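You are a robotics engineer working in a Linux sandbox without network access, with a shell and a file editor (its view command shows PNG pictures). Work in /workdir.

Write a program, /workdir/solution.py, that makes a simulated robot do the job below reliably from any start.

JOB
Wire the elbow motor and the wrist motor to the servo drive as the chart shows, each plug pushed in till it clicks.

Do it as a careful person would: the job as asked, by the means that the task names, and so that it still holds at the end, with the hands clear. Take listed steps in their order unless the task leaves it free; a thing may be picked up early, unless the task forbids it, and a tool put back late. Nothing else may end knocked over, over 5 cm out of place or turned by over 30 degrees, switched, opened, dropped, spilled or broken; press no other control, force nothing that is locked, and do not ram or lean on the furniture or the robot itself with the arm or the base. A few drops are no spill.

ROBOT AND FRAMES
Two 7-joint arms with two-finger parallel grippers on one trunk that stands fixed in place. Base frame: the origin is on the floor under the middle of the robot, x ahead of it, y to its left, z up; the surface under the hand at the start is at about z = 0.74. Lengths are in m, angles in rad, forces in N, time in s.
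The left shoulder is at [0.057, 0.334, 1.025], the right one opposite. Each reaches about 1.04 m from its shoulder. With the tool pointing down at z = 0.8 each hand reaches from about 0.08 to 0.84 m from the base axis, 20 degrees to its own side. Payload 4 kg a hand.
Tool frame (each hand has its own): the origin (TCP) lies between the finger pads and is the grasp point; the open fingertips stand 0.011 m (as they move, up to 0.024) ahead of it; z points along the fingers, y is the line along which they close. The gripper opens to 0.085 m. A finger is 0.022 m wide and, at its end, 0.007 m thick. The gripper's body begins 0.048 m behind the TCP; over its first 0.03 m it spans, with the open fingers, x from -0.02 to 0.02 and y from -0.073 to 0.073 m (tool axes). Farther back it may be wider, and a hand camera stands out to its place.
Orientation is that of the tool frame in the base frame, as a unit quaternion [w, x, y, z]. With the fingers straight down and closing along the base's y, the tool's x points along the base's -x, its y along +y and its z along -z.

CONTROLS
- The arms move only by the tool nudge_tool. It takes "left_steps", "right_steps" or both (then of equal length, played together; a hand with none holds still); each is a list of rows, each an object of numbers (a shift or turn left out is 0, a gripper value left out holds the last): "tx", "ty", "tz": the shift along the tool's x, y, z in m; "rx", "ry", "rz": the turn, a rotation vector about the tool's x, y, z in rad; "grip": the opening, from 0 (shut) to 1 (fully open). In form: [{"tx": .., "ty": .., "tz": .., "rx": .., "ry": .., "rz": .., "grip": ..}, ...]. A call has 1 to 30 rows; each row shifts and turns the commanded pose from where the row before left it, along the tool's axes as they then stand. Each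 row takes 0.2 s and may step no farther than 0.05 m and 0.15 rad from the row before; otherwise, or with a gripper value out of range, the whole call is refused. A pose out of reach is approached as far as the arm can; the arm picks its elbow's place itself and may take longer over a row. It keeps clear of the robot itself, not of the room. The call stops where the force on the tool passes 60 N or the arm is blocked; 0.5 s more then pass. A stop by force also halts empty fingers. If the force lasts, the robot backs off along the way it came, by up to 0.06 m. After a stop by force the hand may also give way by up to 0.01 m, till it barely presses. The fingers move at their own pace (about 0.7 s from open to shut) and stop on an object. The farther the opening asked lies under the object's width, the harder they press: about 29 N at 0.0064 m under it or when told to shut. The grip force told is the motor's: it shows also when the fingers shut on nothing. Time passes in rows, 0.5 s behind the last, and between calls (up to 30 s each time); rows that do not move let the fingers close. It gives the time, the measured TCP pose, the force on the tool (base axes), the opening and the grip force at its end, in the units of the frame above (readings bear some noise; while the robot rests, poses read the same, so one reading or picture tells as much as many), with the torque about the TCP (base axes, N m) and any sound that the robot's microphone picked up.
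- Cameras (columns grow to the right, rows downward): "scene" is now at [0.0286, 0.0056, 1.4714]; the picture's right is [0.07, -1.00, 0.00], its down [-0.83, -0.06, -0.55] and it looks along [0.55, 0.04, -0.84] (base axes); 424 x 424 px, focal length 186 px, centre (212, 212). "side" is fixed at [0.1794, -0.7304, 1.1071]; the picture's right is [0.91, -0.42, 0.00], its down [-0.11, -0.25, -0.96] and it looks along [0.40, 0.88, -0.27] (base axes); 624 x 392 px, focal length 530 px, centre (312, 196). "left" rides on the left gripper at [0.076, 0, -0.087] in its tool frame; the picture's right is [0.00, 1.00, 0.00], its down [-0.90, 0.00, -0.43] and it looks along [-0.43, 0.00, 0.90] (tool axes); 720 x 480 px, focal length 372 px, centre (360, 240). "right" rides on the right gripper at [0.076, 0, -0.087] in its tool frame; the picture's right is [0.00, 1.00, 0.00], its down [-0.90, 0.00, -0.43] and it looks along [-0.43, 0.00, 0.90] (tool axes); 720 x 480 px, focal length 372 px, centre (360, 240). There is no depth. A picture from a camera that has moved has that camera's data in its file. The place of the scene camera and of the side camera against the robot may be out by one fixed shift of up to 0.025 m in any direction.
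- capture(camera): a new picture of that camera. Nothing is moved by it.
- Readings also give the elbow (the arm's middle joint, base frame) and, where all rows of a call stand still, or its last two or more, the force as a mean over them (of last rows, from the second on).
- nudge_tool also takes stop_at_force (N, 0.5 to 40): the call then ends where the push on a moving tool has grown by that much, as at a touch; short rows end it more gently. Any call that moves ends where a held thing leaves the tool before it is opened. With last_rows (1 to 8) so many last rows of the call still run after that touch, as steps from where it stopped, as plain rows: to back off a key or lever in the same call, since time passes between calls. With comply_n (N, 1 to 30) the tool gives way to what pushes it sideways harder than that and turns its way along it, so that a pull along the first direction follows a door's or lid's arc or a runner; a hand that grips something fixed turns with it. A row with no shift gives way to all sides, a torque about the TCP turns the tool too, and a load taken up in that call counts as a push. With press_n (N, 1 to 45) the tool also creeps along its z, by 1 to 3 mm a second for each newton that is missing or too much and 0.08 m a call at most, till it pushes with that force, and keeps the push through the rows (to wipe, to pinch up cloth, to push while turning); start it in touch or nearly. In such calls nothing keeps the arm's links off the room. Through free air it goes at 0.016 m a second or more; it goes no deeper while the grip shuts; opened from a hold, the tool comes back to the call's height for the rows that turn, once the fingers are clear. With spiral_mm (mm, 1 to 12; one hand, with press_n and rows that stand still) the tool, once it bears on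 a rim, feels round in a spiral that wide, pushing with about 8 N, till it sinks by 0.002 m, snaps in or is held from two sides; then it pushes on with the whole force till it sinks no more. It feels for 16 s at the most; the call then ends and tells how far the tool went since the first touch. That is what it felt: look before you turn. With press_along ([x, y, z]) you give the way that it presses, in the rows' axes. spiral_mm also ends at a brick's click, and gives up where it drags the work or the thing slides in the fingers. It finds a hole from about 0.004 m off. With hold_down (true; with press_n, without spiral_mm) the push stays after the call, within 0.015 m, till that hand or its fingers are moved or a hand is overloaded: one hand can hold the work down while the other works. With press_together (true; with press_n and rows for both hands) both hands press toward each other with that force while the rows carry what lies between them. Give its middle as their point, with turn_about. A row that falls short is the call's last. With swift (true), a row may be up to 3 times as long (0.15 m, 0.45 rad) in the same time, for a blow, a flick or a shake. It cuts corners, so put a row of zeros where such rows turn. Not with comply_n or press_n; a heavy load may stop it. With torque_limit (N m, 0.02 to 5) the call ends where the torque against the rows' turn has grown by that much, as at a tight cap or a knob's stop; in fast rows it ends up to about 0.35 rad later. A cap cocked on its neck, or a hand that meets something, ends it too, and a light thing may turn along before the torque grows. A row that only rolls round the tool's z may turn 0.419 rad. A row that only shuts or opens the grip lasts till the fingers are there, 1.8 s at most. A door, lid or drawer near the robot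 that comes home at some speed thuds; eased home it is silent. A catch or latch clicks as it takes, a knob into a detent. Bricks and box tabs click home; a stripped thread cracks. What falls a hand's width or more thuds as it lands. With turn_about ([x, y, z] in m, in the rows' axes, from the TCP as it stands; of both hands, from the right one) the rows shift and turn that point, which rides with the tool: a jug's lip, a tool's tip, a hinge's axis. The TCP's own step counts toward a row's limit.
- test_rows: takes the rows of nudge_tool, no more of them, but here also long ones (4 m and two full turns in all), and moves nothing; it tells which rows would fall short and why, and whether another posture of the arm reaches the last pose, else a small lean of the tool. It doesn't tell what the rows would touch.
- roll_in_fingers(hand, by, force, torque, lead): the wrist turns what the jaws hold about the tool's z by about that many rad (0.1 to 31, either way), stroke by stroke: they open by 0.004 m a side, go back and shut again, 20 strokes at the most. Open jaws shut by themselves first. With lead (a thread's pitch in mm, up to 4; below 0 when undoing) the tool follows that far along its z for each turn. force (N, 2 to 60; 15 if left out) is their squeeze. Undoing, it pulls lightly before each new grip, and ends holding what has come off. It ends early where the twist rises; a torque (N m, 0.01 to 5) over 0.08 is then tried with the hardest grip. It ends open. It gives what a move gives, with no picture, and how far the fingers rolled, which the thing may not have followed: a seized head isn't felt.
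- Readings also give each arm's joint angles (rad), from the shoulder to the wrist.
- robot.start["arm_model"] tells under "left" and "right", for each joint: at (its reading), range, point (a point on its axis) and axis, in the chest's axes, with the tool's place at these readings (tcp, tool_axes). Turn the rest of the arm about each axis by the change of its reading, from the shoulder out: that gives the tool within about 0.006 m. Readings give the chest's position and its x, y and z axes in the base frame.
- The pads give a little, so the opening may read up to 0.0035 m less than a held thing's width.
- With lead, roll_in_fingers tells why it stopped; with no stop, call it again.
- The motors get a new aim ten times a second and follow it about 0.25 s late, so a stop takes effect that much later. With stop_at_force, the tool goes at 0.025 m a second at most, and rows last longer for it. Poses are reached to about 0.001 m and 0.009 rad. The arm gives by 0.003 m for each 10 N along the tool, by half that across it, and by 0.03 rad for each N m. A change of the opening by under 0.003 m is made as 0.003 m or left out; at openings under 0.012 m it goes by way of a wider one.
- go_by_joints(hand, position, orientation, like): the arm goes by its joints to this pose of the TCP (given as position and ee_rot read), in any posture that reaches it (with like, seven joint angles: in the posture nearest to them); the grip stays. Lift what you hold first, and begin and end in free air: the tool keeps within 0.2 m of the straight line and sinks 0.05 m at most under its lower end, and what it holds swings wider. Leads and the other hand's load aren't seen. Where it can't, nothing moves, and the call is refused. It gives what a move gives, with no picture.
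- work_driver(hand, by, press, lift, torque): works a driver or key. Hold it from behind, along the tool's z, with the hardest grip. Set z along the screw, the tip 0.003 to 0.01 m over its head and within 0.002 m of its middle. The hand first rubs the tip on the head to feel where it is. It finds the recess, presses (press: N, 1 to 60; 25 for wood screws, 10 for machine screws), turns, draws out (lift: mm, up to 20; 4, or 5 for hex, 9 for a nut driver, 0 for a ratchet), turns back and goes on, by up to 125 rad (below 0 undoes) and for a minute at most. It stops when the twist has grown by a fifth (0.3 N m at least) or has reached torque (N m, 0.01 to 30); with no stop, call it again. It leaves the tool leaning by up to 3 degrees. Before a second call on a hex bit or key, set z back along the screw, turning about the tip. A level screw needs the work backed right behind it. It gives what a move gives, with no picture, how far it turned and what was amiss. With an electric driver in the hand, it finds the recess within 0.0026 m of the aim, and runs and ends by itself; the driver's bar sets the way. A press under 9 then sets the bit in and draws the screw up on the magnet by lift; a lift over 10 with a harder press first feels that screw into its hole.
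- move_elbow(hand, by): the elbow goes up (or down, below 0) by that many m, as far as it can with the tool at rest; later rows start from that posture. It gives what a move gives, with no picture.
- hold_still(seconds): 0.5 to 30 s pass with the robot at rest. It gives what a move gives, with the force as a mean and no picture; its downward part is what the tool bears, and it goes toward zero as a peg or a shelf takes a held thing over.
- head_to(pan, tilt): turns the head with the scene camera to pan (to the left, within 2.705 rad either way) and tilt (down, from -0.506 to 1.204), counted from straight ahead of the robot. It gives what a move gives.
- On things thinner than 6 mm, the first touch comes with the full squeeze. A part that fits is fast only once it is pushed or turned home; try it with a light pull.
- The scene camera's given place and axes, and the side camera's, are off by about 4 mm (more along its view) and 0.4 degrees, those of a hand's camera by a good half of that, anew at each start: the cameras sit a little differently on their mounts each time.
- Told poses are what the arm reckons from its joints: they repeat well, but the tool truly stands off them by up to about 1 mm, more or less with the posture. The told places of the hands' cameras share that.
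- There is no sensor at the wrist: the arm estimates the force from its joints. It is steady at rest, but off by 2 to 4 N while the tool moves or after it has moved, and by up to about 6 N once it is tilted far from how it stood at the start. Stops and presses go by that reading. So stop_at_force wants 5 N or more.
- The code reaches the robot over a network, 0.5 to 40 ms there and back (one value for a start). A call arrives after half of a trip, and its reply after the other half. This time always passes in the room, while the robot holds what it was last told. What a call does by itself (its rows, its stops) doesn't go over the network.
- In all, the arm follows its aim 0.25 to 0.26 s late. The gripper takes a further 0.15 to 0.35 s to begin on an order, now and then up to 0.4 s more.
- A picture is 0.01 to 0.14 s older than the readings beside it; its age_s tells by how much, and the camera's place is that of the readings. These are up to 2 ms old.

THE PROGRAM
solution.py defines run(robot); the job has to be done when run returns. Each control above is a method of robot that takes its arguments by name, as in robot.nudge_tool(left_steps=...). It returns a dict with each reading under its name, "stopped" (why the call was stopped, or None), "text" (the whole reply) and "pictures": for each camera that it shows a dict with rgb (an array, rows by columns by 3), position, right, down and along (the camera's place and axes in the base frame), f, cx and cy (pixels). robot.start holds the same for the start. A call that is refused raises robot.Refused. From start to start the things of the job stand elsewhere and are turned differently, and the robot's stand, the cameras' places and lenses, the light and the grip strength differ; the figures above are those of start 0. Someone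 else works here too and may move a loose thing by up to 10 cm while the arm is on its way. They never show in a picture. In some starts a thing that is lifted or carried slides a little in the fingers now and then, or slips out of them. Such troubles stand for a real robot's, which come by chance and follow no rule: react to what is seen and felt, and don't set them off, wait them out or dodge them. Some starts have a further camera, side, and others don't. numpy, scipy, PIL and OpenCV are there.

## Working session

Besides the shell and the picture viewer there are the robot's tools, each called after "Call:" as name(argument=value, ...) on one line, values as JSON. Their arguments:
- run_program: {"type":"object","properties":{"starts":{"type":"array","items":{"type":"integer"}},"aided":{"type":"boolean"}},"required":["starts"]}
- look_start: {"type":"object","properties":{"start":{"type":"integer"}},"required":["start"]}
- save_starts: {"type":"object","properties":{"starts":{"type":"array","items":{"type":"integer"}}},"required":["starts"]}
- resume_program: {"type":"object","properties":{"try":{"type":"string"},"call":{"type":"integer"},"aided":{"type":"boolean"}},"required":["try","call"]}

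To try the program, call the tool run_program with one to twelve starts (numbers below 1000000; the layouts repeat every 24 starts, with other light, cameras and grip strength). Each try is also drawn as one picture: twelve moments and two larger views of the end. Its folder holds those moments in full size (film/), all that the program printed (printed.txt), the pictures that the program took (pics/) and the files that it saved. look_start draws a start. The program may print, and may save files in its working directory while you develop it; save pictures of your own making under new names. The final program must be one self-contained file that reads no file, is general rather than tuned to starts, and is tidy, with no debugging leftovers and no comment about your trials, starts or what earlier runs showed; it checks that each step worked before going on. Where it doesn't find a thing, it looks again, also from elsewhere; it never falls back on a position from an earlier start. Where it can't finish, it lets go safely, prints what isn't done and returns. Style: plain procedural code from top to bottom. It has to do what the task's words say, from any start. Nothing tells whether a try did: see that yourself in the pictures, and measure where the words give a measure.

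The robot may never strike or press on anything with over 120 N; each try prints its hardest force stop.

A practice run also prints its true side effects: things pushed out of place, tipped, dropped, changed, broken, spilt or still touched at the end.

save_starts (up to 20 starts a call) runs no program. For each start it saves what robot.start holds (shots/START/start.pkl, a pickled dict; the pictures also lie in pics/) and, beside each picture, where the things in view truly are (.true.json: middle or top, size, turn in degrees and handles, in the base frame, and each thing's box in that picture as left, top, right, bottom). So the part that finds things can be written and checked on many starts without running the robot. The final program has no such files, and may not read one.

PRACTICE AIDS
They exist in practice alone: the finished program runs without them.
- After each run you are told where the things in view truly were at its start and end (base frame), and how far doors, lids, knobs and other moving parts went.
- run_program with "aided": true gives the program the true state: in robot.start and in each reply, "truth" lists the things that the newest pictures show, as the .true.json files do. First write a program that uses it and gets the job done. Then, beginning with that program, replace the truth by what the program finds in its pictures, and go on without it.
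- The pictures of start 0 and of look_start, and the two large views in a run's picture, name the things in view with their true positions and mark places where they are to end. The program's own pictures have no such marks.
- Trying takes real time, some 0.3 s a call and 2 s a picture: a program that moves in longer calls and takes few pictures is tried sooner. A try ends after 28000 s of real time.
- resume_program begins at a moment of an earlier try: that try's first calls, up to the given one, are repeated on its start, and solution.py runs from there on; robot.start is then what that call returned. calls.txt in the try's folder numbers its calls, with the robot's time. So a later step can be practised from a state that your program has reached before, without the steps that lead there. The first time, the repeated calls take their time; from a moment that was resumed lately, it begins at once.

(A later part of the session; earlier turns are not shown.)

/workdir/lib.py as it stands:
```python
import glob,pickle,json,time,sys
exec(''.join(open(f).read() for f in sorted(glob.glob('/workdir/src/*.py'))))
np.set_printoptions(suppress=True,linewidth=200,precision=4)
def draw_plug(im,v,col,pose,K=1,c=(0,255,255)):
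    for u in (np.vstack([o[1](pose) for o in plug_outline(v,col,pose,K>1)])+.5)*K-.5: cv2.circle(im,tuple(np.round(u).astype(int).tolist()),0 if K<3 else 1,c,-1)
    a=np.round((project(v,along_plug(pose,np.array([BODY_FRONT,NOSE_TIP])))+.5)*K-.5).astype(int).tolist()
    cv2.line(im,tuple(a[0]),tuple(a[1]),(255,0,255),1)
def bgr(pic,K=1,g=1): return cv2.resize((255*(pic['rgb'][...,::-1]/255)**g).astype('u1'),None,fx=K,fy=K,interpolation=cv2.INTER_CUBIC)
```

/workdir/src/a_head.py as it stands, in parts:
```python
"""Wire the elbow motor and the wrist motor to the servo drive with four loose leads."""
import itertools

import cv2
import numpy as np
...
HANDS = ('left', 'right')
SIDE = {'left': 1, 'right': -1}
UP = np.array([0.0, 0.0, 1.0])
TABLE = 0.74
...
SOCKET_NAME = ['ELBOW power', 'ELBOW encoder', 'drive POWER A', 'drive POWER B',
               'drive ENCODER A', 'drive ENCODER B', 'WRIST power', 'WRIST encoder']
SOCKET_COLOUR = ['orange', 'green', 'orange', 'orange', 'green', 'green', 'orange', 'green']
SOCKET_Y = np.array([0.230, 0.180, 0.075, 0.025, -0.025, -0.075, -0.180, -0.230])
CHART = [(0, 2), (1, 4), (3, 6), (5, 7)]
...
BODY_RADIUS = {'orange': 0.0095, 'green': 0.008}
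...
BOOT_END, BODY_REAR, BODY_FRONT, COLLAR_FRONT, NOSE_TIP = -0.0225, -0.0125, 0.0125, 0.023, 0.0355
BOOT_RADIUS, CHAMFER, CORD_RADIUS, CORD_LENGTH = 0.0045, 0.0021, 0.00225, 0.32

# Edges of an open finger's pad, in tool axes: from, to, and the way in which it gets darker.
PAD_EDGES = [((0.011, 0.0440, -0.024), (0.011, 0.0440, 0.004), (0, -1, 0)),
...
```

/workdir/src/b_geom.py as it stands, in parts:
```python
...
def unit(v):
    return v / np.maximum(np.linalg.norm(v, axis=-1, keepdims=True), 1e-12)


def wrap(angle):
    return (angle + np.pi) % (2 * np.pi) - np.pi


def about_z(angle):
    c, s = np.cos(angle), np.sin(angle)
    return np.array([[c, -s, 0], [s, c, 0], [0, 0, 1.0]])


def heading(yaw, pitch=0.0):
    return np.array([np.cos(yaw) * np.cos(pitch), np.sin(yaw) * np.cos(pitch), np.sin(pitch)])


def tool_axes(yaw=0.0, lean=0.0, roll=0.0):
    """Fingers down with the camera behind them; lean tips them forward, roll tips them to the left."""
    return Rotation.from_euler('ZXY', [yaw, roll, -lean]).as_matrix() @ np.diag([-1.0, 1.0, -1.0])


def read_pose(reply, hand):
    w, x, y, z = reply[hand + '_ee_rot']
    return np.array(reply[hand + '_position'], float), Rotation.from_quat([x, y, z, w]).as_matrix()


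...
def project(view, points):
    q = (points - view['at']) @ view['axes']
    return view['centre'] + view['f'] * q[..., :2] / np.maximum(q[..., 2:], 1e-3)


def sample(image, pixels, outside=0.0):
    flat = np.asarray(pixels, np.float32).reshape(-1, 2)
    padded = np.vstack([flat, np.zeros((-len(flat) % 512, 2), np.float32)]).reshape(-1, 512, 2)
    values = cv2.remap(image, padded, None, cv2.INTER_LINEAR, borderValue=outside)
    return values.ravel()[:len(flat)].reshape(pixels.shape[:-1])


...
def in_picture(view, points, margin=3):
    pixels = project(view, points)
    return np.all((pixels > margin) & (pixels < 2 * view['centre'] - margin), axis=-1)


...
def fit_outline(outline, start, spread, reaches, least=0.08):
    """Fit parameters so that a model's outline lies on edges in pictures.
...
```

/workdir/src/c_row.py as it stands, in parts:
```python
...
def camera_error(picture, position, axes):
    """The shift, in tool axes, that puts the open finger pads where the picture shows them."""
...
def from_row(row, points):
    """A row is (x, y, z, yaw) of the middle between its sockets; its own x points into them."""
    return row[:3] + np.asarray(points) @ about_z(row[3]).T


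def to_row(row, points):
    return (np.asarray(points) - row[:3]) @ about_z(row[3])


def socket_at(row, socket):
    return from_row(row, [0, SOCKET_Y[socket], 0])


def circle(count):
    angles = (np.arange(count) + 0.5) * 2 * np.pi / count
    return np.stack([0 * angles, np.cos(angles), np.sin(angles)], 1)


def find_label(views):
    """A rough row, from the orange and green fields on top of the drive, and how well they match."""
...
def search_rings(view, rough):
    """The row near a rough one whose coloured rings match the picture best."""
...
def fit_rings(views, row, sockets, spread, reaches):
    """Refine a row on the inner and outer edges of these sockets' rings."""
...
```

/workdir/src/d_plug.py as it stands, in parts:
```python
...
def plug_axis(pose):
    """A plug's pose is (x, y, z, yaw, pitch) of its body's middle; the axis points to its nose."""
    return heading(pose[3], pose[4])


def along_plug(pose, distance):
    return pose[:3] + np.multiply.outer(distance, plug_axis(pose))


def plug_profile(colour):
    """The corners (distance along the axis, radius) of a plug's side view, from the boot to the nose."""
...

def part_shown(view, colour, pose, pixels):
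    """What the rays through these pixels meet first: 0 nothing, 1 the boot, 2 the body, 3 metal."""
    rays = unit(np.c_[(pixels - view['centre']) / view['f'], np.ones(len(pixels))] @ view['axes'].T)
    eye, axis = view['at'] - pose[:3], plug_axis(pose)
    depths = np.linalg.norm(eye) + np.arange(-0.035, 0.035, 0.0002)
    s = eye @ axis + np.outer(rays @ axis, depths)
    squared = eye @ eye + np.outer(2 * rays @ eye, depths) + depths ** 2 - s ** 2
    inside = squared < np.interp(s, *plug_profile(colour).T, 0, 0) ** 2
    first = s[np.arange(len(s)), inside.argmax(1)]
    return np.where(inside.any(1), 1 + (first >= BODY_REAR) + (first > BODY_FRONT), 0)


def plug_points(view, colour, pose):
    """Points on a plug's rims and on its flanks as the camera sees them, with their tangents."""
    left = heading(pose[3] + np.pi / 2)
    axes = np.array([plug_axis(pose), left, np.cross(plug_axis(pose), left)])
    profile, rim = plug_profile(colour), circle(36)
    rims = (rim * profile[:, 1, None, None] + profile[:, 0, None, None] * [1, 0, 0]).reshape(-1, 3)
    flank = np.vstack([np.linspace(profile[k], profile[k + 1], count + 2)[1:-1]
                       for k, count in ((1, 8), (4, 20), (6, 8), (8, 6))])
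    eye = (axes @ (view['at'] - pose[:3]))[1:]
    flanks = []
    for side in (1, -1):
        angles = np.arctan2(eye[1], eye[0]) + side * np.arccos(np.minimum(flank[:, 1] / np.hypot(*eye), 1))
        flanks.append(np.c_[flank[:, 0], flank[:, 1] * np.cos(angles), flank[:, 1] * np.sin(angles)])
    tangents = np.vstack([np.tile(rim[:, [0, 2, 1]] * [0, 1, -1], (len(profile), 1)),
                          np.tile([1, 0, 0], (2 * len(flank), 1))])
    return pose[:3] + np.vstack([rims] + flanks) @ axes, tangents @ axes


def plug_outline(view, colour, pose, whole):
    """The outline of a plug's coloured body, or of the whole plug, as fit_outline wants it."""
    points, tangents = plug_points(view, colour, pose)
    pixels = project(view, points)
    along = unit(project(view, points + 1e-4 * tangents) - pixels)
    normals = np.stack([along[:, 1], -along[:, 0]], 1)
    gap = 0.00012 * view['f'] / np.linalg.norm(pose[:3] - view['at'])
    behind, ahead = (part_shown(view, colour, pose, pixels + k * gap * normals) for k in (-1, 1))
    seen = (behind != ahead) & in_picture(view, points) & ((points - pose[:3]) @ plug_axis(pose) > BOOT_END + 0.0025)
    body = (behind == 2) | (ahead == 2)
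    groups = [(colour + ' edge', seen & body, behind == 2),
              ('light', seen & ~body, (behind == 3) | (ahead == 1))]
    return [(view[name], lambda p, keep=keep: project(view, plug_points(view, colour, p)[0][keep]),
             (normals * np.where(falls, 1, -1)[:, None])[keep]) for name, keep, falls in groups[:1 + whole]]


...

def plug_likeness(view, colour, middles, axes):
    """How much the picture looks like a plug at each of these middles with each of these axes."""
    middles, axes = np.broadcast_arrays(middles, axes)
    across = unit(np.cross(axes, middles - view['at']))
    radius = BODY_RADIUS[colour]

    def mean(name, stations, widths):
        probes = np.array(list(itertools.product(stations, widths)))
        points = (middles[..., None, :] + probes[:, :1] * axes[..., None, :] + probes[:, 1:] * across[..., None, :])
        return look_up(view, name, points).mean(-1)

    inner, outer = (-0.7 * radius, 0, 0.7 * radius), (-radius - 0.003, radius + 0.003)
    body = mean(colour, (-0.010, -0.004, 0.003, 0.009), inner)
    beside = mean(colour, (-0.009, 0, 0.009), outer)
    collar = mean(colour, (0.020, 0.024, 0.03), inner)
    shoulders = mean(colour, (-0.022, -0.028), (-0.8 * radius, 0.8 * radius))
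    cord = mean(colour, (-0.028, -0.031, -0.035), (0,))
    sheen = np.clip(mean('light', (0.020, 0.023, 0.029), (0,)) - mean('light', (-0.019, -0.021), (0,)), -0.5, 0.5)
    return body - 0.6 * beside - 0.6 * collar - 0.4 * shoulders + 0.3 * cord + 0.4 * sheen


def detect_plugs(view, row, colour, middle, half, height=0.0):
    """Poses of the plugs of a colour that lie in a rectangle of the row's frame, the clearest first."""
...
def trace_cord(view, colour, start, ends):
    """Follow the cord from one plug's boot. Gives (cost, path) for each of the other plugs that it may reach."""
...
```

View /workdir/v/a.png

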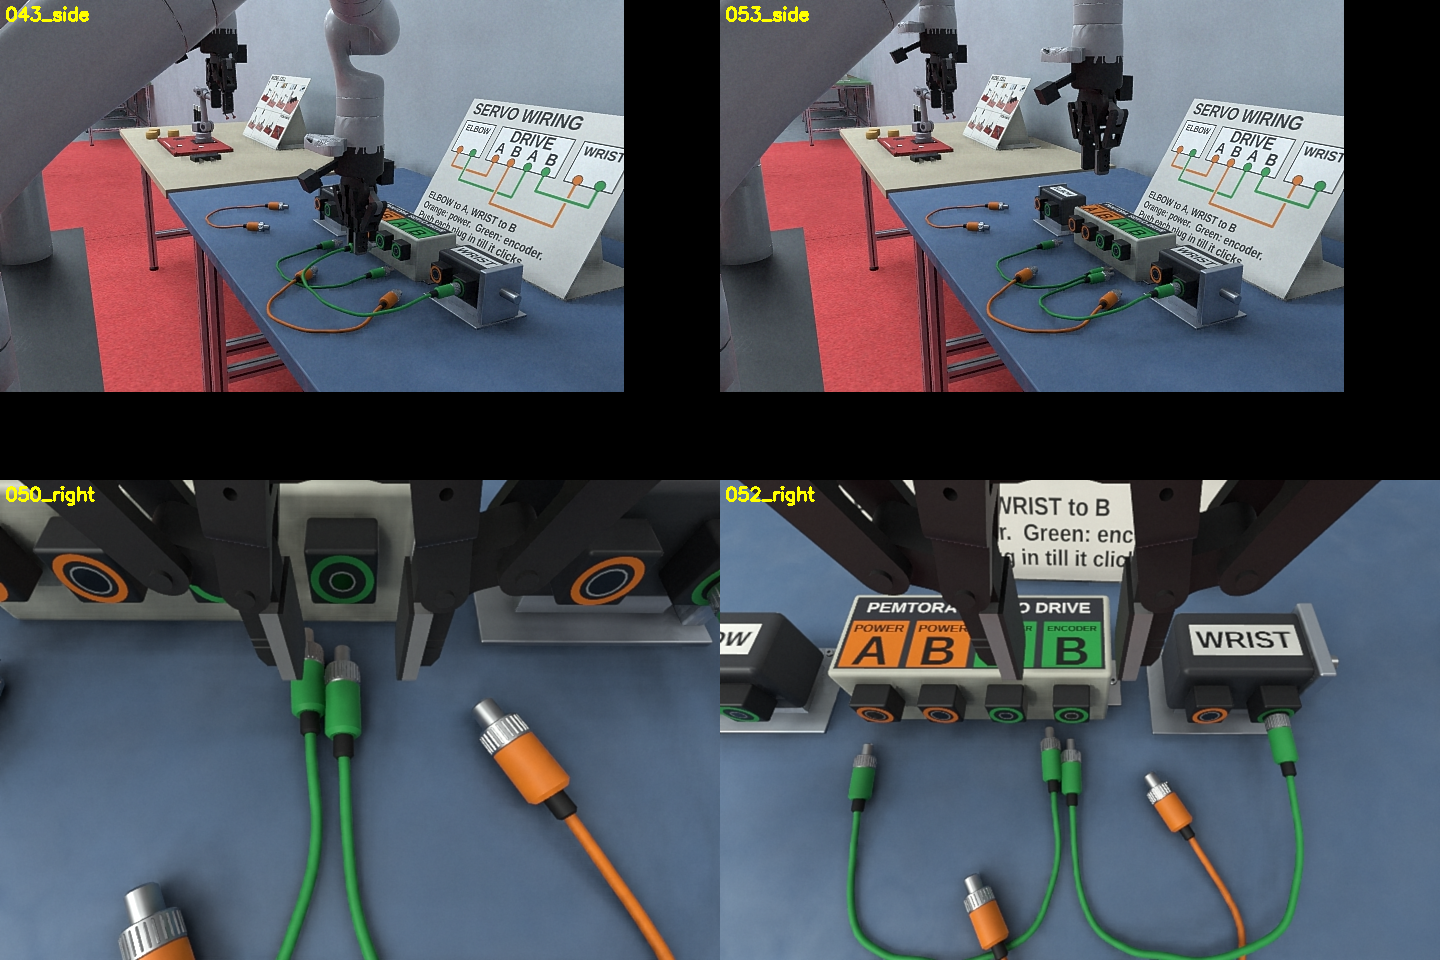

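```bash
cd /workdir && python3 - <<'EOF'
import re
s=open('src/a_head.py').read()
s=s.replace("import itertools\n","import itertools\nfrom types import SimpleNamespace\n")
s=s.replace("# Edges of an open","""# The gripper: its full opening, and how far the nearly shut fingertips stand ahead of the TCP.
FULL_OPENING, FINGER_TIP = 0.085, 0.0237

# Edges of an open""")
open('src/a_head.py','w').write(s)
s=open('src/d_plug.py').read()
a=s.index('def plug_outline'); b=s.index('def plug_likeness')
s=s[:a]+'''def plug_outline(view, colour, pose):
    """The outline of a plug's coloured body, as fit_outline wants it."""
    points, tangents = plug_points(view, colour, pose)
    pixels = project(view, points)
    along = unit(project(view, points + 1e-4 * tangents) - pixels)
    normals = np.stack([along[:, 1], -along[:, 0]], 1)
    gap = 0.00012 * view['f'] / np.linalg.norm(pose[:3] - view['at'])
    behind, ahead = (on_body(view, colour, pose, pixels + k * gap * normals) for k in (-1, 1))
    keep = (behind != ahead) & in_picture(view, points)
    return (view[colour + ' edge'], lambda p: project(view, plug_points(view, colour, p)[0][keep]),
            (normals * np.where(behind, 1, -1)[:, None])[keep])


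def fit_plug(views, colour, pose, spread, reaches):
    return fit_outline(lambda now: [plug_outline(view, colour, now) for view in views], pose, spread, reaches)


'''+s[b:]
s=s.replace('''def part_shown(view, colour, pose, pixels):
    """What the rays through these pixels meet first: 0 nothing, 1 the boot, 2 the body, 3 metal."""''','''def on_body(view, colour, pose, pixels):
    """Whether the rays through these pixels meet the plug first at its coloured body."""''')
s=s.replace("    return np.where(inside.any(1), 1 + (first >= BODY_REAR) + (first > BODY_FRONT), 0)","    return inside.any(1) & (first >= BODY_REAR) & (first <= BODY_FRONT)")
s=s.replace('''    flank = np.vstack([np.linspace(profile[k], profile[k + 1], count + 2)[1:-1]
                       for k, count in ((1, 8), (4, 20), (6, 8), (8, 6))])''','''    flank = np.linspace(profile[4], profile[5], 22)[1:-1]''')
s=s.replace("profile, rim = plug_profile(colour), circle(36)","profile, rim = plug_profile(colour)[:7], circle(36)")
open('src/d_plug.py','w').write(s)
s=open('lib.py').read()
s=s.replace("np.vstack([o[1](pose) for o in plug_outline(v,col,pose,K>1)])","plug_outline(v,col,pose)[1](pose)")
open('lib.py','w').write(s)
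EOF
cat > src/e_motion.py <<'EOF'
# ---------------------------------------------------------------- moving the arms

def rows_along(job, hand, path, stride=0.045):
    """Rows that take a hand in straight lines through these (position, axes)."""
    rows = []
    for (position, axes), (end, end_axes) in zip([read_pose(job.reply, hand)] + path, path):
        turn = Rotation.from_matrix(axes.T @ end_axes).as_rotvec()
        count = int(max(np.linalg.norm(end - position) / stride, np.linalg.norm(turn) / (3 * stride))) + 1
        for _ in range(count):
            values = np.concatenate([axes.T @ (end - position), turn]) / count
            rows.append(dict(zip(('tx', 'ty', 'tz', 'rx', 'ry', 'rz'), values.tolist())))
            axes = axes @ Rotation.from_rotvec(turn / count).as_matrix()
    return rows


def in_reach(job, hand, path):
    rows = rows_along(job, hand, path, stride=0.5)
    return 'fall short' not in job.robot.test_rows(**{hand + '_steps': rows})['text']


def is_at(job, hand, goal):
    position, axes = read_pose(job.reply, hand)
    return (np.linalg.norm(position - goal[0]) < 0.008
            and Rotation.from_matrix(axes.T @ goal[1]).magnitude() < 0.05)


def move(job, paths, openings=None, stride=0.045, **options):
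    """Take one hand or both along their paths; tells whether they got there."""
    steps = {hand: rows_along(job, hand, path, stride) for hand, path in paths.items()}
    count = max(len(rows) for rows in steps.values())
    for hand, rows in steps.items():
        rows.extend({'tx': 0.0} for _ in range(count - len(rows)))
        if openings and hand in openings:
            rows[0]['grip'] = openings[hand] / FULL_OPENING
    for first in range(0, count, 30):
        job.reply = job.robot.nudge_tool(
            **{hand + '_steps': rows[first:first + 30] for hand, rows in steps.items()}, **options)
        if job.reply['stopped']:
            return False
    return all(is_at(job, hand, path[-1]) for hand, path in paths.items())


def shift_hand(job, hand, shift, **options):
    position, axes = read_pose(job.reply, hand)
    return move(job, {hand: [(position + shift, axes)]}, **options)


def set_opening(job, hand, opening):
    """Open or shut the fingers; gives the opening that they reached."""
    job.reply = job.robot.nudge_tool(**{hand + '_steps': [{'grip': opening / FULL_OPENING}]})
    return job.reply[hand + '_gripper_width']


def rise(job, hand):
    """Go straight up till the fingers are clear of everything on the table."""
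    height = read_pose(job.reply, hand)[0][2] - TABLE
    if height < 0.15:
        shift_hand(job, hand, (0.16 - height) * UP, stride=0.025)


def other_hand(hand):
    return HANDS[1 - HANDS.index(hand)]


def parked(hand):
    return np.array([0.35, 0.45 * SIDE[hand], TABLE + 0.31]), tool_axes()


def look(job, hand):
    picture = job.robot.capture(camera=hand)['pictures'][hand]
    return make_view(picture, read_pose(job.reply, hand)[1] @ job.camera_error[hand])


EOF
cat > src/f_survey.py <<'EOF'
# ---------------------------------------------------------------- surveying the table

def calibrate_cameras(job):
    for hand in HANDS:
        shift, share = camera_error(job.reply['pictures'][hand], *read_pose(job.reply, hand))
        job.camera_error[hand] = shift if share > 0.5 else np.zeros(3)


def overview(job, row, forward=0.0, outward=0.0):
    """One picture from each hand, high over the leads and with the fingers shut."""
    paths = {hand: [(from_row(row, [forward - 0.135, SIDE[hand] * (0.125 + outward), 0.335]),
                     tool_axes(row[3], -0.13))] for hand in HANDS}
    for _ in range(2):
        if move(job, paths, dict.fromkeys(HANDS, 0.0)):
            break
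    return [look(job, hand) for hand in HANDS]


def find_row(job):
    """Find the drive by its label, and from there the rings of the eight sockets."""
    views = [make_view(job.reply['pictures']['scene'])]
    for pan, tilt in ((0.0, 0.9), (0.45, 0.9), (-0.45, 0.9), (0.0, 0.6), (0.0, 1.15)):
        rough, score = find_label(views)
        if score > 0.3:
            views = overview(job, rough)
            fits = [fit_rings(views, search_rings(view, rough), range(len(SOCKET_Y)),
                              [0.01, 0.01, 0.001, 0.05], (3, 2, 1.5)) for view in views]
            row, share = max(fits, key=lambda fit: fit[1])
            if share > 0.35:
                return row
        move(job, {hand: [parked(hand)] for hand in HANDS})
        job.reply = job.robot.head_to(pan=pan, tilt=tilt)
        views = [make_view(job.robot.capture(camera='scene')['pictures']['scene'])]
    raise RuntimeError('the sockets were not found')


def seated_pose(row, socket, gap=-(NOSE_TIP - COLLAR_FRONT)):
    """The pose of a plug in line with a socket, its nose that far before it; pushed home by default."""
    return np.array([*from_row(row, [-gap - NOSE_TIP, SOCKET_Y[socket], 0]), row[3], 0.0])


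def covers(view, pose, point):
    """Whether a point falls on a plug in this picture."""
    pixels = project(view, along_plug(pose, np.linspace(-0.012, 0.012, 7)))
    scale = view['f'] / np.linalg.norm(pose[:3] - view['at'])
    return np.linalg.norm(pixels - project(view, point), axis=1).min() < 0.009 * scale


def place_plug(view, views, colour, pose):
    """Settle how high a plug from one picture lies by means of the other pictures, and refine its pose."""
    ray = view['at'] - pose[:3]
    heights = np.arange(0, 0.06, 0.003)
    middles = pose[:3] + np.outer(heights, ray / ray[2])
    seen_in, total = [view], -8 * heights
    for other in views:
        if other is not view and in_picture(other, pose[:3], 15):
            likeness = plug_likeness(other, colour, middles, plug_axis(pose))
            if (likeness - 8 * heights).max() > 0.8:
                seen_in.append(other)
                total = total + likeness
    start = np.array([*middles[total.argmax()], *pose[3:]])
    spread = [0.005, 0.005, 0.005, 0.2, 0.1] if len(seen_in) > 1 else [0.005, 0.005, 0.001, 0.2, 0.03]
    return fit_plug(seen_in, colour, start, spread, (3, 2))[0]


def find_plugs(job, views, colour):
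    """The seated plugs of a colour and the loose ones in these pictures."""
    plugs = [SimpleNamespace(colour=colour, pose=seated_pose(job.row, socket), socket=socket, mate=None, cord=None)
             for socket in sorted(job.seated) if SOCKET_COLOUR[socket] == colour]
    sightings = [(plug_likeness(view, colour, pose[:3], plug_axis(pose)), view, pose) for view in views
                 for pose in detect_plugs(view, job.row, colour, (-0.12, 0), (0.25, 0.62))]
    for _, view, pose in sorted(sightings, key=lambda sighting: -sighting[0]):
        if len(plugs) < SOCKET_COLOUR.count(colour) and not any(covers(view, p.pose, pose[:3]) for p in plugs):
            pose = place_plug(view, views, colour, pose)
            if all(np.linalg.norm(pose[:3] - p.pose[:3]) > 0.012 for p in plugs):
                plugs.append(SimpleNamespace(colour=colour, pose=pose, socket=None, mate=None, cord=None))
    return plugs


def cord_heights(points, first, last):
    """Heights along a cord that sinks to the table from the boots of its two plugs."""
    lengths = np.cumsum(np.r_[0, np.linalg.norm(np.diff(points, axis=0), axis=1)])
    floor = TABLE + CORD_RADIUS
    return floor + sum((along_plug(pose, BOOT_END)[2] - floor) * np.cos(np.minimum(length / 0.11, 1) * np.pi / 2) ** 2
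                       for pose, length in ((first, lengths), (last, lengths[-1] - lengths)))


def partner(socket):
    return next(sum(pair) - socket for pair in CHART if socket in pair)


def pair_plugs(views, plugs):
    """Join plugs of one colour into leads by following their cords; leaves out what is unclear."""
    routes = {}
    for view, (i, plug) in itertools.product(views, enumerate(plugs)):
        if in_picture(view, plug.pose[:3]):
            arrivals = trace_cord(view, plug.colour, plug.pose, [p.pose for p in plugs])
            for j, (cost, path) in enumerate(arrivals):
                pair = (min(i, j), max(i, j))
                if i != j and cost < routes.get(pair, (np.inf,))[0]:
                    routes[pair] = (cost, view, path if i < j else path[::-1])
    sockets = [plug.socket for plug in plugs]
    wired = [{sockets.index(a), sockets.index(b)} for a, b in CHART if a in sockets and b in sockets]
    allowed = [pair for pair in routes if set(pair) in wired or (
        not any(set(pair) & lead for lead in wired) and None in (sockets[pair[0]], sockets[pair[1]]))]
    choices = [[pair] for pair in allowed] + [[a, b] for a, b in itertools.combinations(allowed, 2)
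                                              if not set(a) & set(b)]
    scored = sorted([(sum(min(routes[pair][0], 30) - 25 for pair in choice), choice) for choice in choices] + [(0, [])])
    for i, j in scored[0][1]:
        if all((i, j) in choice or not any({i, j} & set(pair) for pair in choice)
               for score, choice in scored if score < scored[0][0] + 4):
            _, view, path = routes[i, j]
            rays = path - view['at']
            heights = cord_heights(path, plugs[i].pose, plugs[j].pose)
            cord = view['at'] + rays * ((heights - view['at'][2]) / rays[:, 2])[:, None]
            plugs[i].mate, plugs[i].cord, plugs[j].mate, plugs[j].cord = plugs[j], cord, plugs[i], cord[::-1]


def survey(job):
    """All plugs with their mates and cords; looks from further places while any is missing."""
    views = []
    for forward, outward in ((0, 0), (-0.07, 0.14), (0.07, 0.04)):
        views += overview(job, job.row, forward, outward)
        plugs = []
        for colour in BODY_RADIUS:
            found = find_plugs(job, views, colour)
            pair_plugs(views, found)
            plugs += found
        if len(plugs) == len(SOCKET_Y) and all(plug.mate for plug in plugs):
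            break
    return plugs


EOF
cat > src/g_plan.py <<'EOF'
# ---------------------------------------------------------------- choosing the next move

def balls(points, radius):
    """Obstacles are rows of (x, y, z, radius)."""
    return np.c_[points, np.broadcast_to(radius, len(points))]


def fixed_obstacles(row):
    """The tops of the housings, of the socket blocks and of the motor shafts."""
    tops = [((0.018, 0.09), (-0.255, 0.255), 0.036), ((0.045, 0.06), (-0.29, 0.29), 0.005)]
    tops += [((0, 0.018), (y - 0.014, y + 0.014), 0.014) for y in SOCKET_Y]
    points = [(x, y, z) for xs, ys, z in tops for x in np.linspace(*xs, 6)
              for y in np.linspace(*ys, int(np.ptp(ys) / 0.005) + 1)]
    return balls(from_row(row, points), 0.0)


def plug_obstacles(colour, pose):
    stations = np.linspace(BOOT_END + 0.003, NOSE_TIP - 0.003, 14)
    rounded = np.minimum(BODY_RADIUS[colour], np.minimum(stations - BOOT_END, NOSE_TIP - stations) * 0.6 + 0.002)
    return balls(along_plug(pose, stations), rounded)


def obstacles_for(job, plugs, plug):
    """Everything on the table but this plug and the start of its cord."""
    parts = [fixed_obstacles(job.row)]
    for other in plugs:
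        if other is not plug:
            parts.append(plug_obstacles(other.colour, other.pose))
        if other.mate:
            parts.append(balls(other.cord[6 * (other is plug):len(other.cord) // 2 + 1], CORD_RADIUS))
    return np.vstack(parts)


def wired_obstacles(row, socket):
    """The room that a lead will take once it joins this socket to its partner."""
    poses = [seated_pose(row, s) for s in (socket, partner(socket))]
    first, last = (along_plug(pose, BOOT_END) for pose in poses)
    u = np.linspace(0, 1, 70)[:, None]
    depth = 0.45 * np.sqrt(CORD_LENGTH ** 2 - 1.35 * np.linalg.norm(last - first) ** 2)
    cord = first + (3 - 2 * u) * u ** 2 * (last - first) - 4 * u * (1 - u) * depth * heading(row[3])
    cord[:, 2] = cord_heights(cord, *poses)
    return np.vstack([plug_obstacles(SOCKET_COLOUR[socket], pose) for pose in poses] + [balls(cord, CORD_RADIUS)])


def finger_room(obstacles, position, yaw, opening):
    """The least gap between the obstacles and a gripper that comes straight down to this pose."""
    local, radii = (obstacles[:, :3] - position) @ about_z(yaw), obstacles[:, 3]
    heights = local[:, 2] + FINGER_TIP + 0.5 * radii
    ahead = np.abs(local[:, 0]) - np.interp(heights, [0.03, 0.04, 0.075, 0.095], [0.011, 0.02, 0.02, 0.04])
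    aside = np.abs(local[:, 1]) - opening / 2 - np.interp(heights, [0, 0.012, 0.037, 0.05, 0.085],
                                                          [0.007, 0.012, 0.02, 0.032, 0.05])
    return (np.maximum(np.maximum(ahead, aside), -heights) - radii).min()


def best_grasp(obstacles, colour, pose):
    """(cost, station along the plug, opening) of the best grasp from above; from a cost of 1 on it is blocked."""
    options = []
    for station, spare in itertools.product((0, -0.005, 0.005), (0.016, 0.009)):
        opening = 2 * BODY_RADIUS[colour] + spare
        room = finger_room(obstacles, grasp_position(colour, pose, station), pose[3], opening)
        cost = np.interp(room, [-0.01, 0, 0.006], [2, 0.7, 0]) + 30 * abs(station) + 10 * (0.016 - spare)
        options.append((cost, station, opening))
    return min(options)


def grasp_position(colour, pose, station):
    """The TCP for a grasp, with the fingertips just off the table or just below the plug."""
    x, y, z = along_plug(pose, station)
    return np.array([x, y, max(TABLE + 0.0023, z - BODY_RADIUS[colour] - 0.001) + FINGER_TIP])


def socket_for(job, plugs, plug):
    """Where a loose plug is to go: its mate's partner socket, or else its own side of a free pair."""
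    if plug.mate.socket is not None:
        return partner(plug.mate.socket)

    def leftness(p):
        return to_row(job.row, p.pose[:3])[1]

    pairs = [pair for pair in CHART if SOCKET_COLOUR[pair[0]] == plug.colour and not set(pair) & job.seated]
    rivals = [leftness(p) for p in plugs if p.colour == plug.colour and p is not plug and p is not plug.mate]
    middle = (leftness(plug) + leftness(plug.mate)) / 2
    pair = pairs[-1] if middle < np.mean(rivals or [0]) else pairs[0]
    return pair[0] if leftness(plug) > middle else pair[1]


def rank_moves(job, plugs):
    """(cost, plug, socket) for each loose plug, the best move first."""
    loose = [plug for plug in plugs if plug.socket is None]
    moves = []
    for plug in loose:
        if plug.mate:
            socket = socket_for(job, plugs, plug)
            grasp = best_grasp(obstacles_for(job, plugs, plug), plug.colour, plug.pose)[0]
            cost = grasp + 10 * (grasp >= 1) + 1.5 * job.failures[socket]
            wired = wired_obstacles(job.row, socket)
            for other in loose:
                if other is not plug and other is not plug.mate:
                    cost += min(best_grasp(wired, other.colour, other.pose)[0], 1)
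            if plug.mate.socket is None:
                seated = plug_obstacles(plug.colour, seated_pose(job.row, socket))
                cost += 1.0 + 2 * abs(SOCKET_Y[socket]) + 2 * best_grasp(seated, plug.colour, plug.mate.pose)[0]
            moves.append((cost, plug, socket))
    return sorted(moves, key=lambda entry: entry[0])


EOF
cat > src/h_wire.py <<'EOF'
# ---------------------------------------------------------------- picking up and plugging in

def plug_frame(pose):
    return Rotation.from_euler('ZY', [pose[3], -pose[4]]).as_matrix()


def tool_for(tool, pose, goal):
    """The tool pose that brings a held plug to a goal, given where both stand now."""
    turn = plug_frame(goal) @ plug_frame(pose).T
    return goal[:3] + turn @ (tool[0] - pose[:3]), turn @ tool[1]


def carried(tool, pose, moved_tool):
    """The pose of a held plug once the tool has moved."""
    turn = moved_tool[1] @ tool[1].T
    x, y, z = turn @ plug_axis(pose)
    return np.array([*(moved_tool[0] + turn @ (pose[:3] - tool[0])), np.arctan2(y, x), np.arcsin(z)])


def choose_hand(job, grasp, yaw, goal):
    """The hand that reaches both the grasp and the goal, the nearer one if both do."""
    for hand in sorted(HANDS, key=lambda h: -SIDE[h] * (grasp[1] + goal[1])):
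        path = [(grasp + 0.12 * UP, tool_axes(yaw / 2)), (grasp, tool_axes(yaw)),
                (goal + 0.04 * UP, tool_axes(yaw / 2)), (goal, tool_axes())]
        if in_reach(job, hand, path):
            return hand
    return None


def hover(job, hand, position, yaw, opening):
    """Bring a hand over a place to grasp, and the other one out of its way."""
    path = [(position + 0.135 * UP, tool_axes(yaw)), (position + 0.08 * UP, tool_axes(yaw))]
    return move(job, {hand: path, other_hand(hand): [parked(other_hand(hand))]}, {hand: opening})


def find_again(job, hand, plug):
    """A plug's pose from close by, or None if it no longer lies where it was seen."""
    view = look(job, hand)
    height = plug.pose[2] - TABLE - BODY_RADIUS[plug.colour]
    for pose in detect_plugs(view, job.row, plug.colour, to_row(job.row, plug.pose[:3])[:2], (0.012, 0.012), height):
        pose, share = fit_plug([view], plug.colour, pose, [0.004, 0.004, 0.002, 0.2, 0.1], (5, 3, 2))
        if share > 0.3 and np.linalg.norm(pose[:2] - plug.pose[:2]) < 0.01 and abs(wrap(pose[3] - plug.pose[3])) < 0.35:
            return pose
    return None


def holds_plug(job, hand, colour):
    return abs(job.reply[hand + '_gripper_width'] - 2 * BODY_RADIUS[colour] + 0.001) < 0.003


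def take(job, hand, position, yaw):
    """Come down on a place, feeling for anything in the way, and shut the fingers."""
    axes = tool_axes(yaw)
    move(job, {hand: [(position + 0.06 * UP, axes)]})
    move(job, {hand: [(position, axes)]}, stride=0.02, stop_at_force=10)
    if read_pose(job.reply, hand)[0][2] > position[2] + 0.004:
        return False
    set_opening(job, hand, 0.0)
    return True


def let_go(job, hand):
    set_opening(job, hand, job.reply[hand + '_gripper_width'] + 0.014)
    rise(job, hand)


def way_out(job, obstacles, colour, pose):
    """Poses by which a plug comes out from under what is over its nose, and up in front of the housings."""
    level = np.array([*pose[:4], 0.0])
    for back in np.arange(0, 0.061, 0.005):
        front = along_plug(level, np.linspace(BODY_FRONT, NOSE_TIP, 6) - back)
        gaps = np.linalg.norm(obstacles[:, None, :2] - front[:, :2], axis=-1).min(1) - obstacles[:, 3]
        if not np.any((gaps < BODY_RADIUS[colour] + 0.002) & (obstacles[:, 2] > pose[2])):
            break
    low = np.array([*along_plug(level, -back), *pose[3:]])
    high = np.array([*low[:2], TABLE + 0.075, *pose[3:]])
    beyond = max(to_row(job.row, high[:3])[0] + 0.05, 0)
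    clear = high - [*(beyond * heading(job.row[3])), 0, 0]
    return [low + [0, 0, 0.002, 0, 0]] * bool(back) + [high] + [clear] * bool(beyond)


def locate_held(view, colour, expected):
    """The pose of the plug in the fingers, which may have slid or tipped there."""
    best = (-np.inf, expected)
    for pitch in np.arange(-0.6, 0.61, 0.1):
        tipped = expected + [0, 0, 0, 0, pitch]
        image, place, normals = plug_outline(view, colour, tipped)
        for ahead, up in itertools.product(np.arange(-0.014, 0.0141, 0.001), (-0.004, 0, 0.004)):
            pose = tipped + [*(ahead * heading(expected[3]) + up * UP), 0, 0]
            pixels = place(pose)
            contrast = sample(image, pixels - 3 * normals) - sample(image, pixels + 3 * normals)
            score = np.clip(contrast, -0.4, 0.4).mean() - 0.02 * abs(pitch) - 2 * abs(up)
            if score > best[0]:
                best = (score, pose)
    return fit_plug([view], colour, best[1], [0.004, 0.004, 0.004, 0.02, 0.1], (5, 3, 2, 2))


def line_up(job, hand, socket, tool, pose):
    """Bring the held plug in line with its socket by sight. Gives the tool's pose, the plug's and the row."""
    colour, row = SOCKET_COLOUR[socket], job.row
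    for _ in range(4):
        now = read_pose(job.reply, hand)
        view = look(job, hand)
        tool, (pose, share) = now, locate_held(view, colour, carried(tool, pose, now))
        ring, ring_share = fit_rings([view], row, [socket], [0.002, 0.003, 0.001, 1e-5], (6, 3, 2, 2))
        row = ring if ring_share > 0.2 else row
        goal = seated_pose(row, socket, gap=0.008)
        offset = to_row(row, along_plug(pose, NOSE_TIP)) - [-0.008, SOCKET_Y[socket], 0]
        if share < 0.25:
            return None
        if np.hypot(*offset[1:]) < 0.002 and abs(offset[0]) < 0.006 and abs(pose[4]) < 0.08:
            return tool, pose, row
        move(job, {hand: [tool_for(tool, pose, goal)]}, stride=0.02)
        if not holds_plug(job, hand, colour):
            return None
    return tool, pose, row


def push_home(job, hand, socket, tool, pose, row):
    """Push the lined-up plug into its socket; tells whether it clicked."""
    move(job, {hand: [tool_for(tool, pose, seated_pose(row, socket, gap=0.002))]})
    along = read_pose(job.reply, hand)[1].T @ heading(row[3])
    job.reply = job.robot.nudge_tool(**{hand + '_steps': [{'tx': 0.0}] * 5},
                                     press_n=30, press_along=along.tolist(), spiral_mm=4)
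    return 'snap' in job.reply.get('heard', '')


def wire(job, plugs, plug, socket):
    """Pick a plug up and plug it into a socket; tells whether that worked."""
    colour, obstacles = plug.colour, obstacles_for(job, plugs, plug)
    _, station, opening = best_grasp(obstacles, colour, plug.pose)
    grasp = grasp_position(colour, plug.pose, station)
    before = seated_pose(job.row, socket, gap=0.012)
    hand = choose_hand(job, grasp, plug.pose[3], seated_pose(job.row, socket)[:3] + 0.018 * UP)
    if hand is None or not hover(job, hand, grasp, plug.pose[3], opening):
        return False
    pose = find_again(job, hand, plug)
    if pose is None:
        return False
    if not take(job, hand, grasp_position(colour, pose, station), pose[3]) or not holds_plug(job, hand, colour):
        let_go(job, hand)
        return False
    tool = read_pose(job.reply, hand)
    pose = np.array([*pose[:2], max(pose[2], TABLE + BODY_RADIUS[colour]), pose[3], 0.0])
    way = way_out(job, obstacles, colour, pose) + [before + [0, 0, 0.025, 0, 0], before]
    done = False
    if move(job, {hand: [tool_for(tool, pose, goal) for goal in way]}, stride=0.02):
        for _ in range(3):
            lined_up = line_up(job, hand, socket, tool, pose)
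            if lined_up is None:
                break
            tool, pose, row = lined_up
            done = push_home(job, hand, socket, tool, pose, row)
            if done:
                break
            move(job, {hand: [tool_for(tool, pose, before)]})
    let_go(job, hand)
    return done


EOF
cat > src/z_run.py <<'EOF'
# ---------------------------------------------------------------- the job

def wire_all(job):
    calibrate_cameras(job)
    job.row = find_row(job)
    for _ in range(14):
        if len(job.seated) == len(SOCKET_Y):
            return
        plugs = survey(job)
        moves = rank_moves(job, plugs)
        if not moves:
            raise RuntimeError('the remaining plugs were not found')
        _, plug, socket = moves[0]
        if wire(job, plugs, plug, socket):
            job.seated.add(socket)
        else:
            job.failures[socket] += 1
        for hand in HANDS:
            rise(job, hand)


def run(robot):
    job = SimpleNamespace(robot=robot, reply=robot.start, camera_error={}, row=None, seated=set(),
                          failures=[0] * len(SOCKET_Y))
    try:
        wire_all(job)
    except (RuntimeError, robot.Refused) as trouble:
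        print('Stopped:', trouble)
    survey(job)
    for socket, name in enumerate(SOCKET_NAME):
        if socket not in job.seated:
            print('Not plugged in:', name)
EOF
cat > dev.py <<'EOF'


# ================================================================ development logging (not part of the final program)
import pickle, time, traceback
np.set_printoptions(suppress=True, linewidth=220, precision=4)
DEV = SimpleNamespace(log=[], n=0, truth={}, views=[], k=0, t0=time.time())

class Spy:
    def __init__(s, robot):
        s._r = robot; s.start = robot.start; s.Refused = robot.Refused; s.last = robot.start
        for t in robot.start.get('truth', []) or []: pass
    def __getattr__(s, name):
        f = getattr(s._r, name)
        def call(**k):
            DEV.n += 1
            r = f(**k)
            if name == 'capture':
                DEV.truth = r.get('truth', [])
                DEV.log.append((DEV.n, k['camera'], {a: b for a, b in s.last.items() if a not in ('pictures', 'truth', 'arm_model')},
                                {a: b for a, b in r['pictures'][k['camera']].items() if a != 'rgb'}, r.get('truth')))
            elif name == 'test_rows':
                if 'short' in r['text']: print(f'   #{DEV.n} test', r['text'][:200])
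            else:
                s.last = r
                hs = [h for h in HANDS if h + '_steps' in k] or ([k['hand']] if 'hand' in k else [])
                extra = {a: b for a, b in k.items() if not a.endswith('_steps') and a != 'press_along'}
                new = {a: b for a, b in r.items() if not a.startswith(('left', 'right', 'chest', 'head', 'pictures', 'truth', 'text', 'stopped')) and a != 't'}
                if len(hs) == 1 or r['stopped'] or new:
                    h = hs[0] if hs else 'left'
                    print(f"   #{DEV.n} t{r['t']} {h[0]}{len(k.get(h + '_steps', []))}", r[h + '_position'], 'F', r[h + '_wrist_force'], 'w', r[h + '_gripper_width'],
                          'el', round(r[h + '_elbow'][2], 2), extra or '', (r['stopped'] or '')[:170], new or '')
            return r
        return call

def _wrap(name, after):
    f = globals()[name]
    def g(*a, **k):
        r = f(*a, **k)
        try: after(r, *a, **k)
        except Exception: traceback.print_exc()
        return r
    globals()[name] = g

def _err(pose):
    T = [t for t in DEV.truth or [] if 'plug' in t['name']]
    if not T: return ''
    c = along_plug(pose, 0.0065); t = min(T, key=lambda t: np.linalg.norm(c - t['centre']))
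    return f"err {((c - t['centre']) * 1e3).round(1)} yaw {np.degrees(wrap(pose[3] - np.radians(t['yaw'] + 90))):.0f} tilt {t['tilt']}"

_make_view = make_view
def make_view(picture, shift=0.0):
    v = _make_view(picture, shift); v['rgb'] = picture['rgb']; v['n'] = DEV.n; DEV.views = (DEV.views + [v])[-6:]
    return v

def _draw(v, items, cords=(), K=1):
    im = cv2.resize(np.ascontiguousarray(v['rgb'][..., ::-1]), None, fx=K, fy=K, interpolation=cv2.INTER_CUBIC)
    for c in cords: cv2.polylines(im, [((project(v, c) + .5) * K - .5).round().astype('i4')], False, (255, 255, 255), 1)
    for col, pose in items:
        if in_picture(v, pose[:3]):
            for u in (plug_outline(v, col, pose)[1](pose) + .5) * K - .5: cv2.circle(im, tuple(np.round(u).astype(int).tolist()), 0, (0, 255, 255), -1)
            a = np.round((project(v, along_plug(pose, np.array([BODY_FRONT, NOSE_TIP]))) + .5) * K - .5).astype(int).tolist()
            cv2.line(im, tuple(a[0]), tuple(a[1]), (255, 0, 255), 1)
    return im[::-1, ::-1]

def _survey(plugs, job, *a, **k):
    print(f'SURVEY #{DEV.n} real {time.time() - DEV.t0:.0f}s', ' | '.join(
        f"{i}{p.colour[0]}>{plugs.index(p.mate) if p.mate else None} " + (f'S{p.socket}' if p.socket is not None else
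        f"{(to_row(job.row, p.pose[:3]) * 1e3 + [0, 0, 50]).round().astype(int).tolist()} {np.degrees(p.pose[3]):.0f}") for i, p in enumerate(plugs)))
    cv2.imwrite(f's{DEV.n:03d}.jpg', np.hstack([_draw(v, [(p.colour, p.pose) for p in plugs], [p.cord for p in plugs if p.mate]) for v in DEV.views[-2:]]))

SimpleNamespace = type('NS', (SimpleNamespace,), {'__eq__': lambda a, b: a is b, '__hash__': lambda a: id(a)})
_wrap('survey', _survey)
_wrap('find_row', lambda r, job: print('ROW', r, {h: (e * 1e3).round(1).tolist() for h, e in job.camera_error.items()}))
_wrap('rank_moves', lambda r, job, plugs: print('MOVES', [(round(float(m[0]), 2), plugs.index(m[1]), m[2]) for m in r]))
_wrap('find_again', lambda r, job, hand, plug: print('  again', hand, None if r is None else (r, (r - plug.pose).round(4), _err(r))))
_wrap('locate_held', lambda r, view, colour, e: print('  held', ((r[0] - e)[:3] * 1e3).round(1), np.degrees(r[0][3:]).round(1), f'share {r[1]:.2f}', 'nose', along_plug(r[0], NOSE_TIP), _err(r[0])))
_wrap('fit_rings', lambda r, views, row, sockets, *a: print('  ring', socket_at(r[0], sockets[0]), ((r[0] - row)[:3] * 1e3).round(1), f'share {r[1]:.2f}'))
_wrap('wire', lambda r, job, plugs, plug, socket: print('WIRE', socket, r))

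_run = run
def run(robot):
    try: _run(Spy(robot))
    except Exception: print(traceback.format_exc())
    print('real', time.time() - DEV.t0)
    pickle.dump(DEV.log, open('log.pkl', 'wb'))
EOF
cat > mk.sh <<'EOF'
#!/bin/sh
cd /workdir
if [ "$1" = final ]; then cat src/*.py > solution.py; else cat src/*.py dev.py > solution.py; fi
python3 -c "import ast;ast.parse(open('solution.py').read())" && wc -l solution.py
EOF
chmod +x mk.sh; ./mk.sh
cat > t10.py <<'EOF'
from lib import *
d=pickle.load(open('shots/10/start.pkl','rb'))
L=pickle.load(open('runs/007_start10/log.pkl','rb'))
job=SimpleNamespace(robot=None, reply=d, camera_error={}, row=None, seated=set(), failures=[0]*8)
t=time.time(); calibrate_cameras(job); print(job.camera_error,time.time()-t)
views=[make_view(q['pictures'][h],read_pose(r,h)[1]@job.camera_error[h]) for (r,q),h in zip(L,HANDS)]
rough,sc=find_label([make_view(d['pictures']['scene'])]); print(rough,sc)
for v in views:
    job.row,sh=fit_rings(views,search_rings(v,rough),range(8),[.01,.01,.001,.05],(3,2,1.5)); print(job.row,sh,time.time()-t)
plugs=[]
for c in BODY_RADIUS:
    f=find_plugs(job,views,c); print(time.time()-t); pair_plugs(views,f); print(time.time()-t); plugs+=f
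ix=lambda p:[i for i,q in enumerate(plugs) if q is p]
for p in plugs: print(p.colour,p.pose,ix(p.mate),best_grasp(obstacles_for(job,plugs,p),p.colour,p.pose))
print([(m[0],ix(m[1]),m[2]) for m in rank_moves(job,plugs)],time.time()-t)
EOF
python3 t10.py
```

```text
989 solution.py
{'left': array([-0.0027,  0.0013,  0.0023]), 'right': array([-0.0021,  0.0002,  0.0015])} 1.0881192684173584
[0.669 0.05  0.79  0.   ] 0.6949257
[ 0.6757  0.0312  0.7891 -0.    ] 0.7255859375 1.5047130584716797
[0.6757 0.0312 0.7891 0.    ] 0.7373046875 1.9008326530456543
2.254545211791992
2.993403673171997
3.4137156009674072
4.4004738330841064
orange [ 0.7144  0.4859  0.7493 -0.0372 -0.    ] [2] (np.float64(0.0), 0, 0.035)
orange [ 0.5341 -0.0364  0.7484  0.1466  0.0252] [3] (np.float64(0.0), 0, 0.035)
orange [ 0.7073  0.3298  0.7481 -0.0556  0.0092] [0] (np.float64(2.0), 0, 0.035)
orange [0.5309 0.1129 0.7489 0.0609 0.0368] [1] (np.float64(0.05633086217680372), 0, 0.035)
green [ 0.6272  0.1579  0.7473 -0.0504  0.0131] [7] (np.float64(0.0), 0, 0.032)
green [ 0.5955 -0.1948  0.7453 -0.0417  0.0133] [6] (np.float64(0.0), 0, 0.032)
green [ 0.5885 -0.3501  0.7479 -0.0332  0.005 ] [5] (np.float64(0.0), 0, 0.032)
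green [ 0.6191  0.0021  0.7471 -0.0555  0.0377] [4] (np.float64(0.0), 0, 0.032)
[(np.float64(2.05), [7], 4), (np.float64(2.151623597821422), [3], 3), (np.float64(2.36), [4], 1), (np.float64(2.4052927356446183), [1], 6), (np.float64(2.6993343681201933), [5], 5), (np.float64(3.0093343681201934), [6], 7), (np.float64(3.46), [0], 0), (np.float64(15.15), [2], 2)] 4.448214769363403
```

Call:
run_program(starts=[9], aided=true)

```text
start 9: the program ran to its end; ended at 411 s after 282 calls; force stops 0; side effects: none; picture: runs/008_start9/film.png
truly, at the start (base frame, m): orange lead middle [0.372, 0.196, 0.744]; orange plug middle [0.479, 0.259, 0.749], turned -98.0 degrees; orange plug middle [0.456, 0.105, 0.749], turned -98.0 degrees; green lead middle [0.399, -0.039, 0.743]; green plug middle [0.478, 0.056, 0.748], turned -79.0 degrees; green plug middle [0.509, -0.097, 0.748], turned -79.0 degrees; orange lead middle [0.376, -0.207, 0.744]; orange plug middle [0.492, -0.166, 0.749], turned -110.0 degrees; orange plug middle [0.44, -0.313, 0.749], turned -110.0 degrees; green lead middle [0.348, -0.48, 0.743]; green plug middle [0.417, -0.377, 0.748], turned -73.0 degrees; green plug middle [0.464, -0.526, 0.748], turned -73.0 degrees; wiring chart middle [0.826, -0.125, 0.873], turned -86.0 degrees
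truly, at the end (base frame, m): orange lead middle [0.462, 0.032, 0.781]; orange plug middle [0.558, 0.11, 0.791], turned -89.0 degrees; orange plug middle [0.558, -0.045, 0.791], turned -90.0 degrees; green lead middle [0.469, -0.042, 0.778]; green plug middle [0.558, 0.06, 0.791], turned -89.0 degrees; green plug middle [0.557, -0.144, 0.789], turned -92.0 degrees; orange lead middle [0.432, -0.244, 0.757]; orange plug middle [0.493, -0.152, 0.749], turned -80.0 degrees; orange plug middle [0.558, -0.3, 0.789], turned -91.0 degrees; green lead middle [0.448, -0.274, 0.763]; green plug middle [0.523, -0.165, 0.747], turned -71.0 degrees; green plug middle [0.558, -0.35, 0.79], turned -91.0 degrees
 0.5744 -0.196   0.7905] [-0.3 -2.  -0.5] share 0.98
   #262 t371.6 r1 [0.5288, -0.1969, 0.8169] F [0.5, -0.9, -0.9] w 0.0149 el 1.26   
  held [ 0.7 -0.2 -1.3] [-0.1  1.2] share 0.64 nose [ 0.5671 -0.1967  0.7896] err [ 6.1 -0.6 -8. ] yaw -3 tilt 80
  ring [ 0.5749 -0.196   0.79  ] [ 0.4 -0.1 -0.5] share 0.91
   #264 t372.8 r1 [0.5353, -0.1963, 0.818] F [-0.9, -0.5, -0.8] w 0.0149 el 1.25   
   #265 t390.5 r5 [0.548, -0.1946, 0.8186] F [-11.4, -1.6, -0.3] w 0.0149 el 1.24 {'press_n': 30, 'spiral_mm': 4}  {'the right tool went since the first touch': [0.0023, 0.001, 0.0029]}
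   #266 t391.3 r1 [0.5311, -0.1944, 0.8208] F [0.5, -0.9, -2.1] w 0.0149 el 1.26   
  held [-0.2  0.  -0.9] [-0.2 -5.5] share 0.61 nose [ 0.569  -0.1941  0.7885] err [ 6.1 -1.  -8.7] yaw -5 tilt 76
  ring [ 0.5748 -0.1961  0.79  ] [ 0.1 -2.1 -1. ] share 0.77
   #268 t392.7 r2 [0.5258, -0.1961, 0.8188] F [-0.4, 0.4, -0.4] w 0.0149 el 1.28   
  held [ 1.1  0.  -1.3] [0.  1.9] share 0.60 nose [ 0.5678 -0.1955  0.7901] err [ 7.8 -0.5 -8.8] yaw -3 tilt 81
  ring [ 0.5761 -0.1958  0.7901] [1.2 0.3 0.1] share 0.86
   #270 t393.8 r1 [0.5332, -0.1964, 0.8202] F [-0.6, 0.1, -1.5] w 0.0149 el 1.27   
   #271 t402.2 r5 [0.5503, -0.1952, 0.8194] F [-1.7, -1.3, -1.7] w 0.0149 el 1.23 {'press_n': 30, 'spiral_mm': 4} stopped in row 5 (right hand): it sank and bears again, or is held from two sides; the commanded pose is now the measured one {'the right tool went since the first touch': [0.0084, 0.0011, -0.0008]}
   #272 t403.1 r2 [0.5222, -0.1943, 0.8209] F [-0.4, -1.2, -1.2] w 0.0149 el 1.28   
   #273 t404.5 r1 [0.5223, -0.1945, 0.8204] F [-0.5, -0.1, -1.0] w 0.0283 el 1.28   
   #274 t405.8 r4 [0.522, -0.1946, 0.9006] F [-1.0, -0.4, -1.1] w 0.0283 el 1.32   
WIRE 5 False
SURVEY #277 real 831s 0o>1 S0 | 1o>0 S2 | 2o>3 S6 | 3o>2 [-89, -35, 13] 10 | 4g>5 S1 | 5g>4 S4 | 6g>7 S7 | 7g>6 [-59, -49, 11] 21
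MOVES [(16.12, 3, 3), (17.16, 7, 5)]
   #278 test right hand would fall short: row 4 (row 4: the arm would meet the other arm; short by 0.04 m and 0.087 rad; another posture of the arm reaches the last pose)
   #279 test left hand would fall short: row 1, 2, 3 (row 1: the arm would meet the other arm; short by 0.03 m and 0.017 rad; another posture of the arm reaches the last pose)
WIRE 3 False
SURVEY #282 real 837s 0o>1 S0 | 1o>0 S2 | 2o>3 S6 | 3o>2 [-88, -34, 10] 10 | 4g>5 S1 | 5g>4 S4 | 6g>7 S7 | 7g>6 [-58, -48, 8] 20
Not plugged in: drive POWER B
Not plugged in: drive ENCODER B
real 837.5046679973602
```

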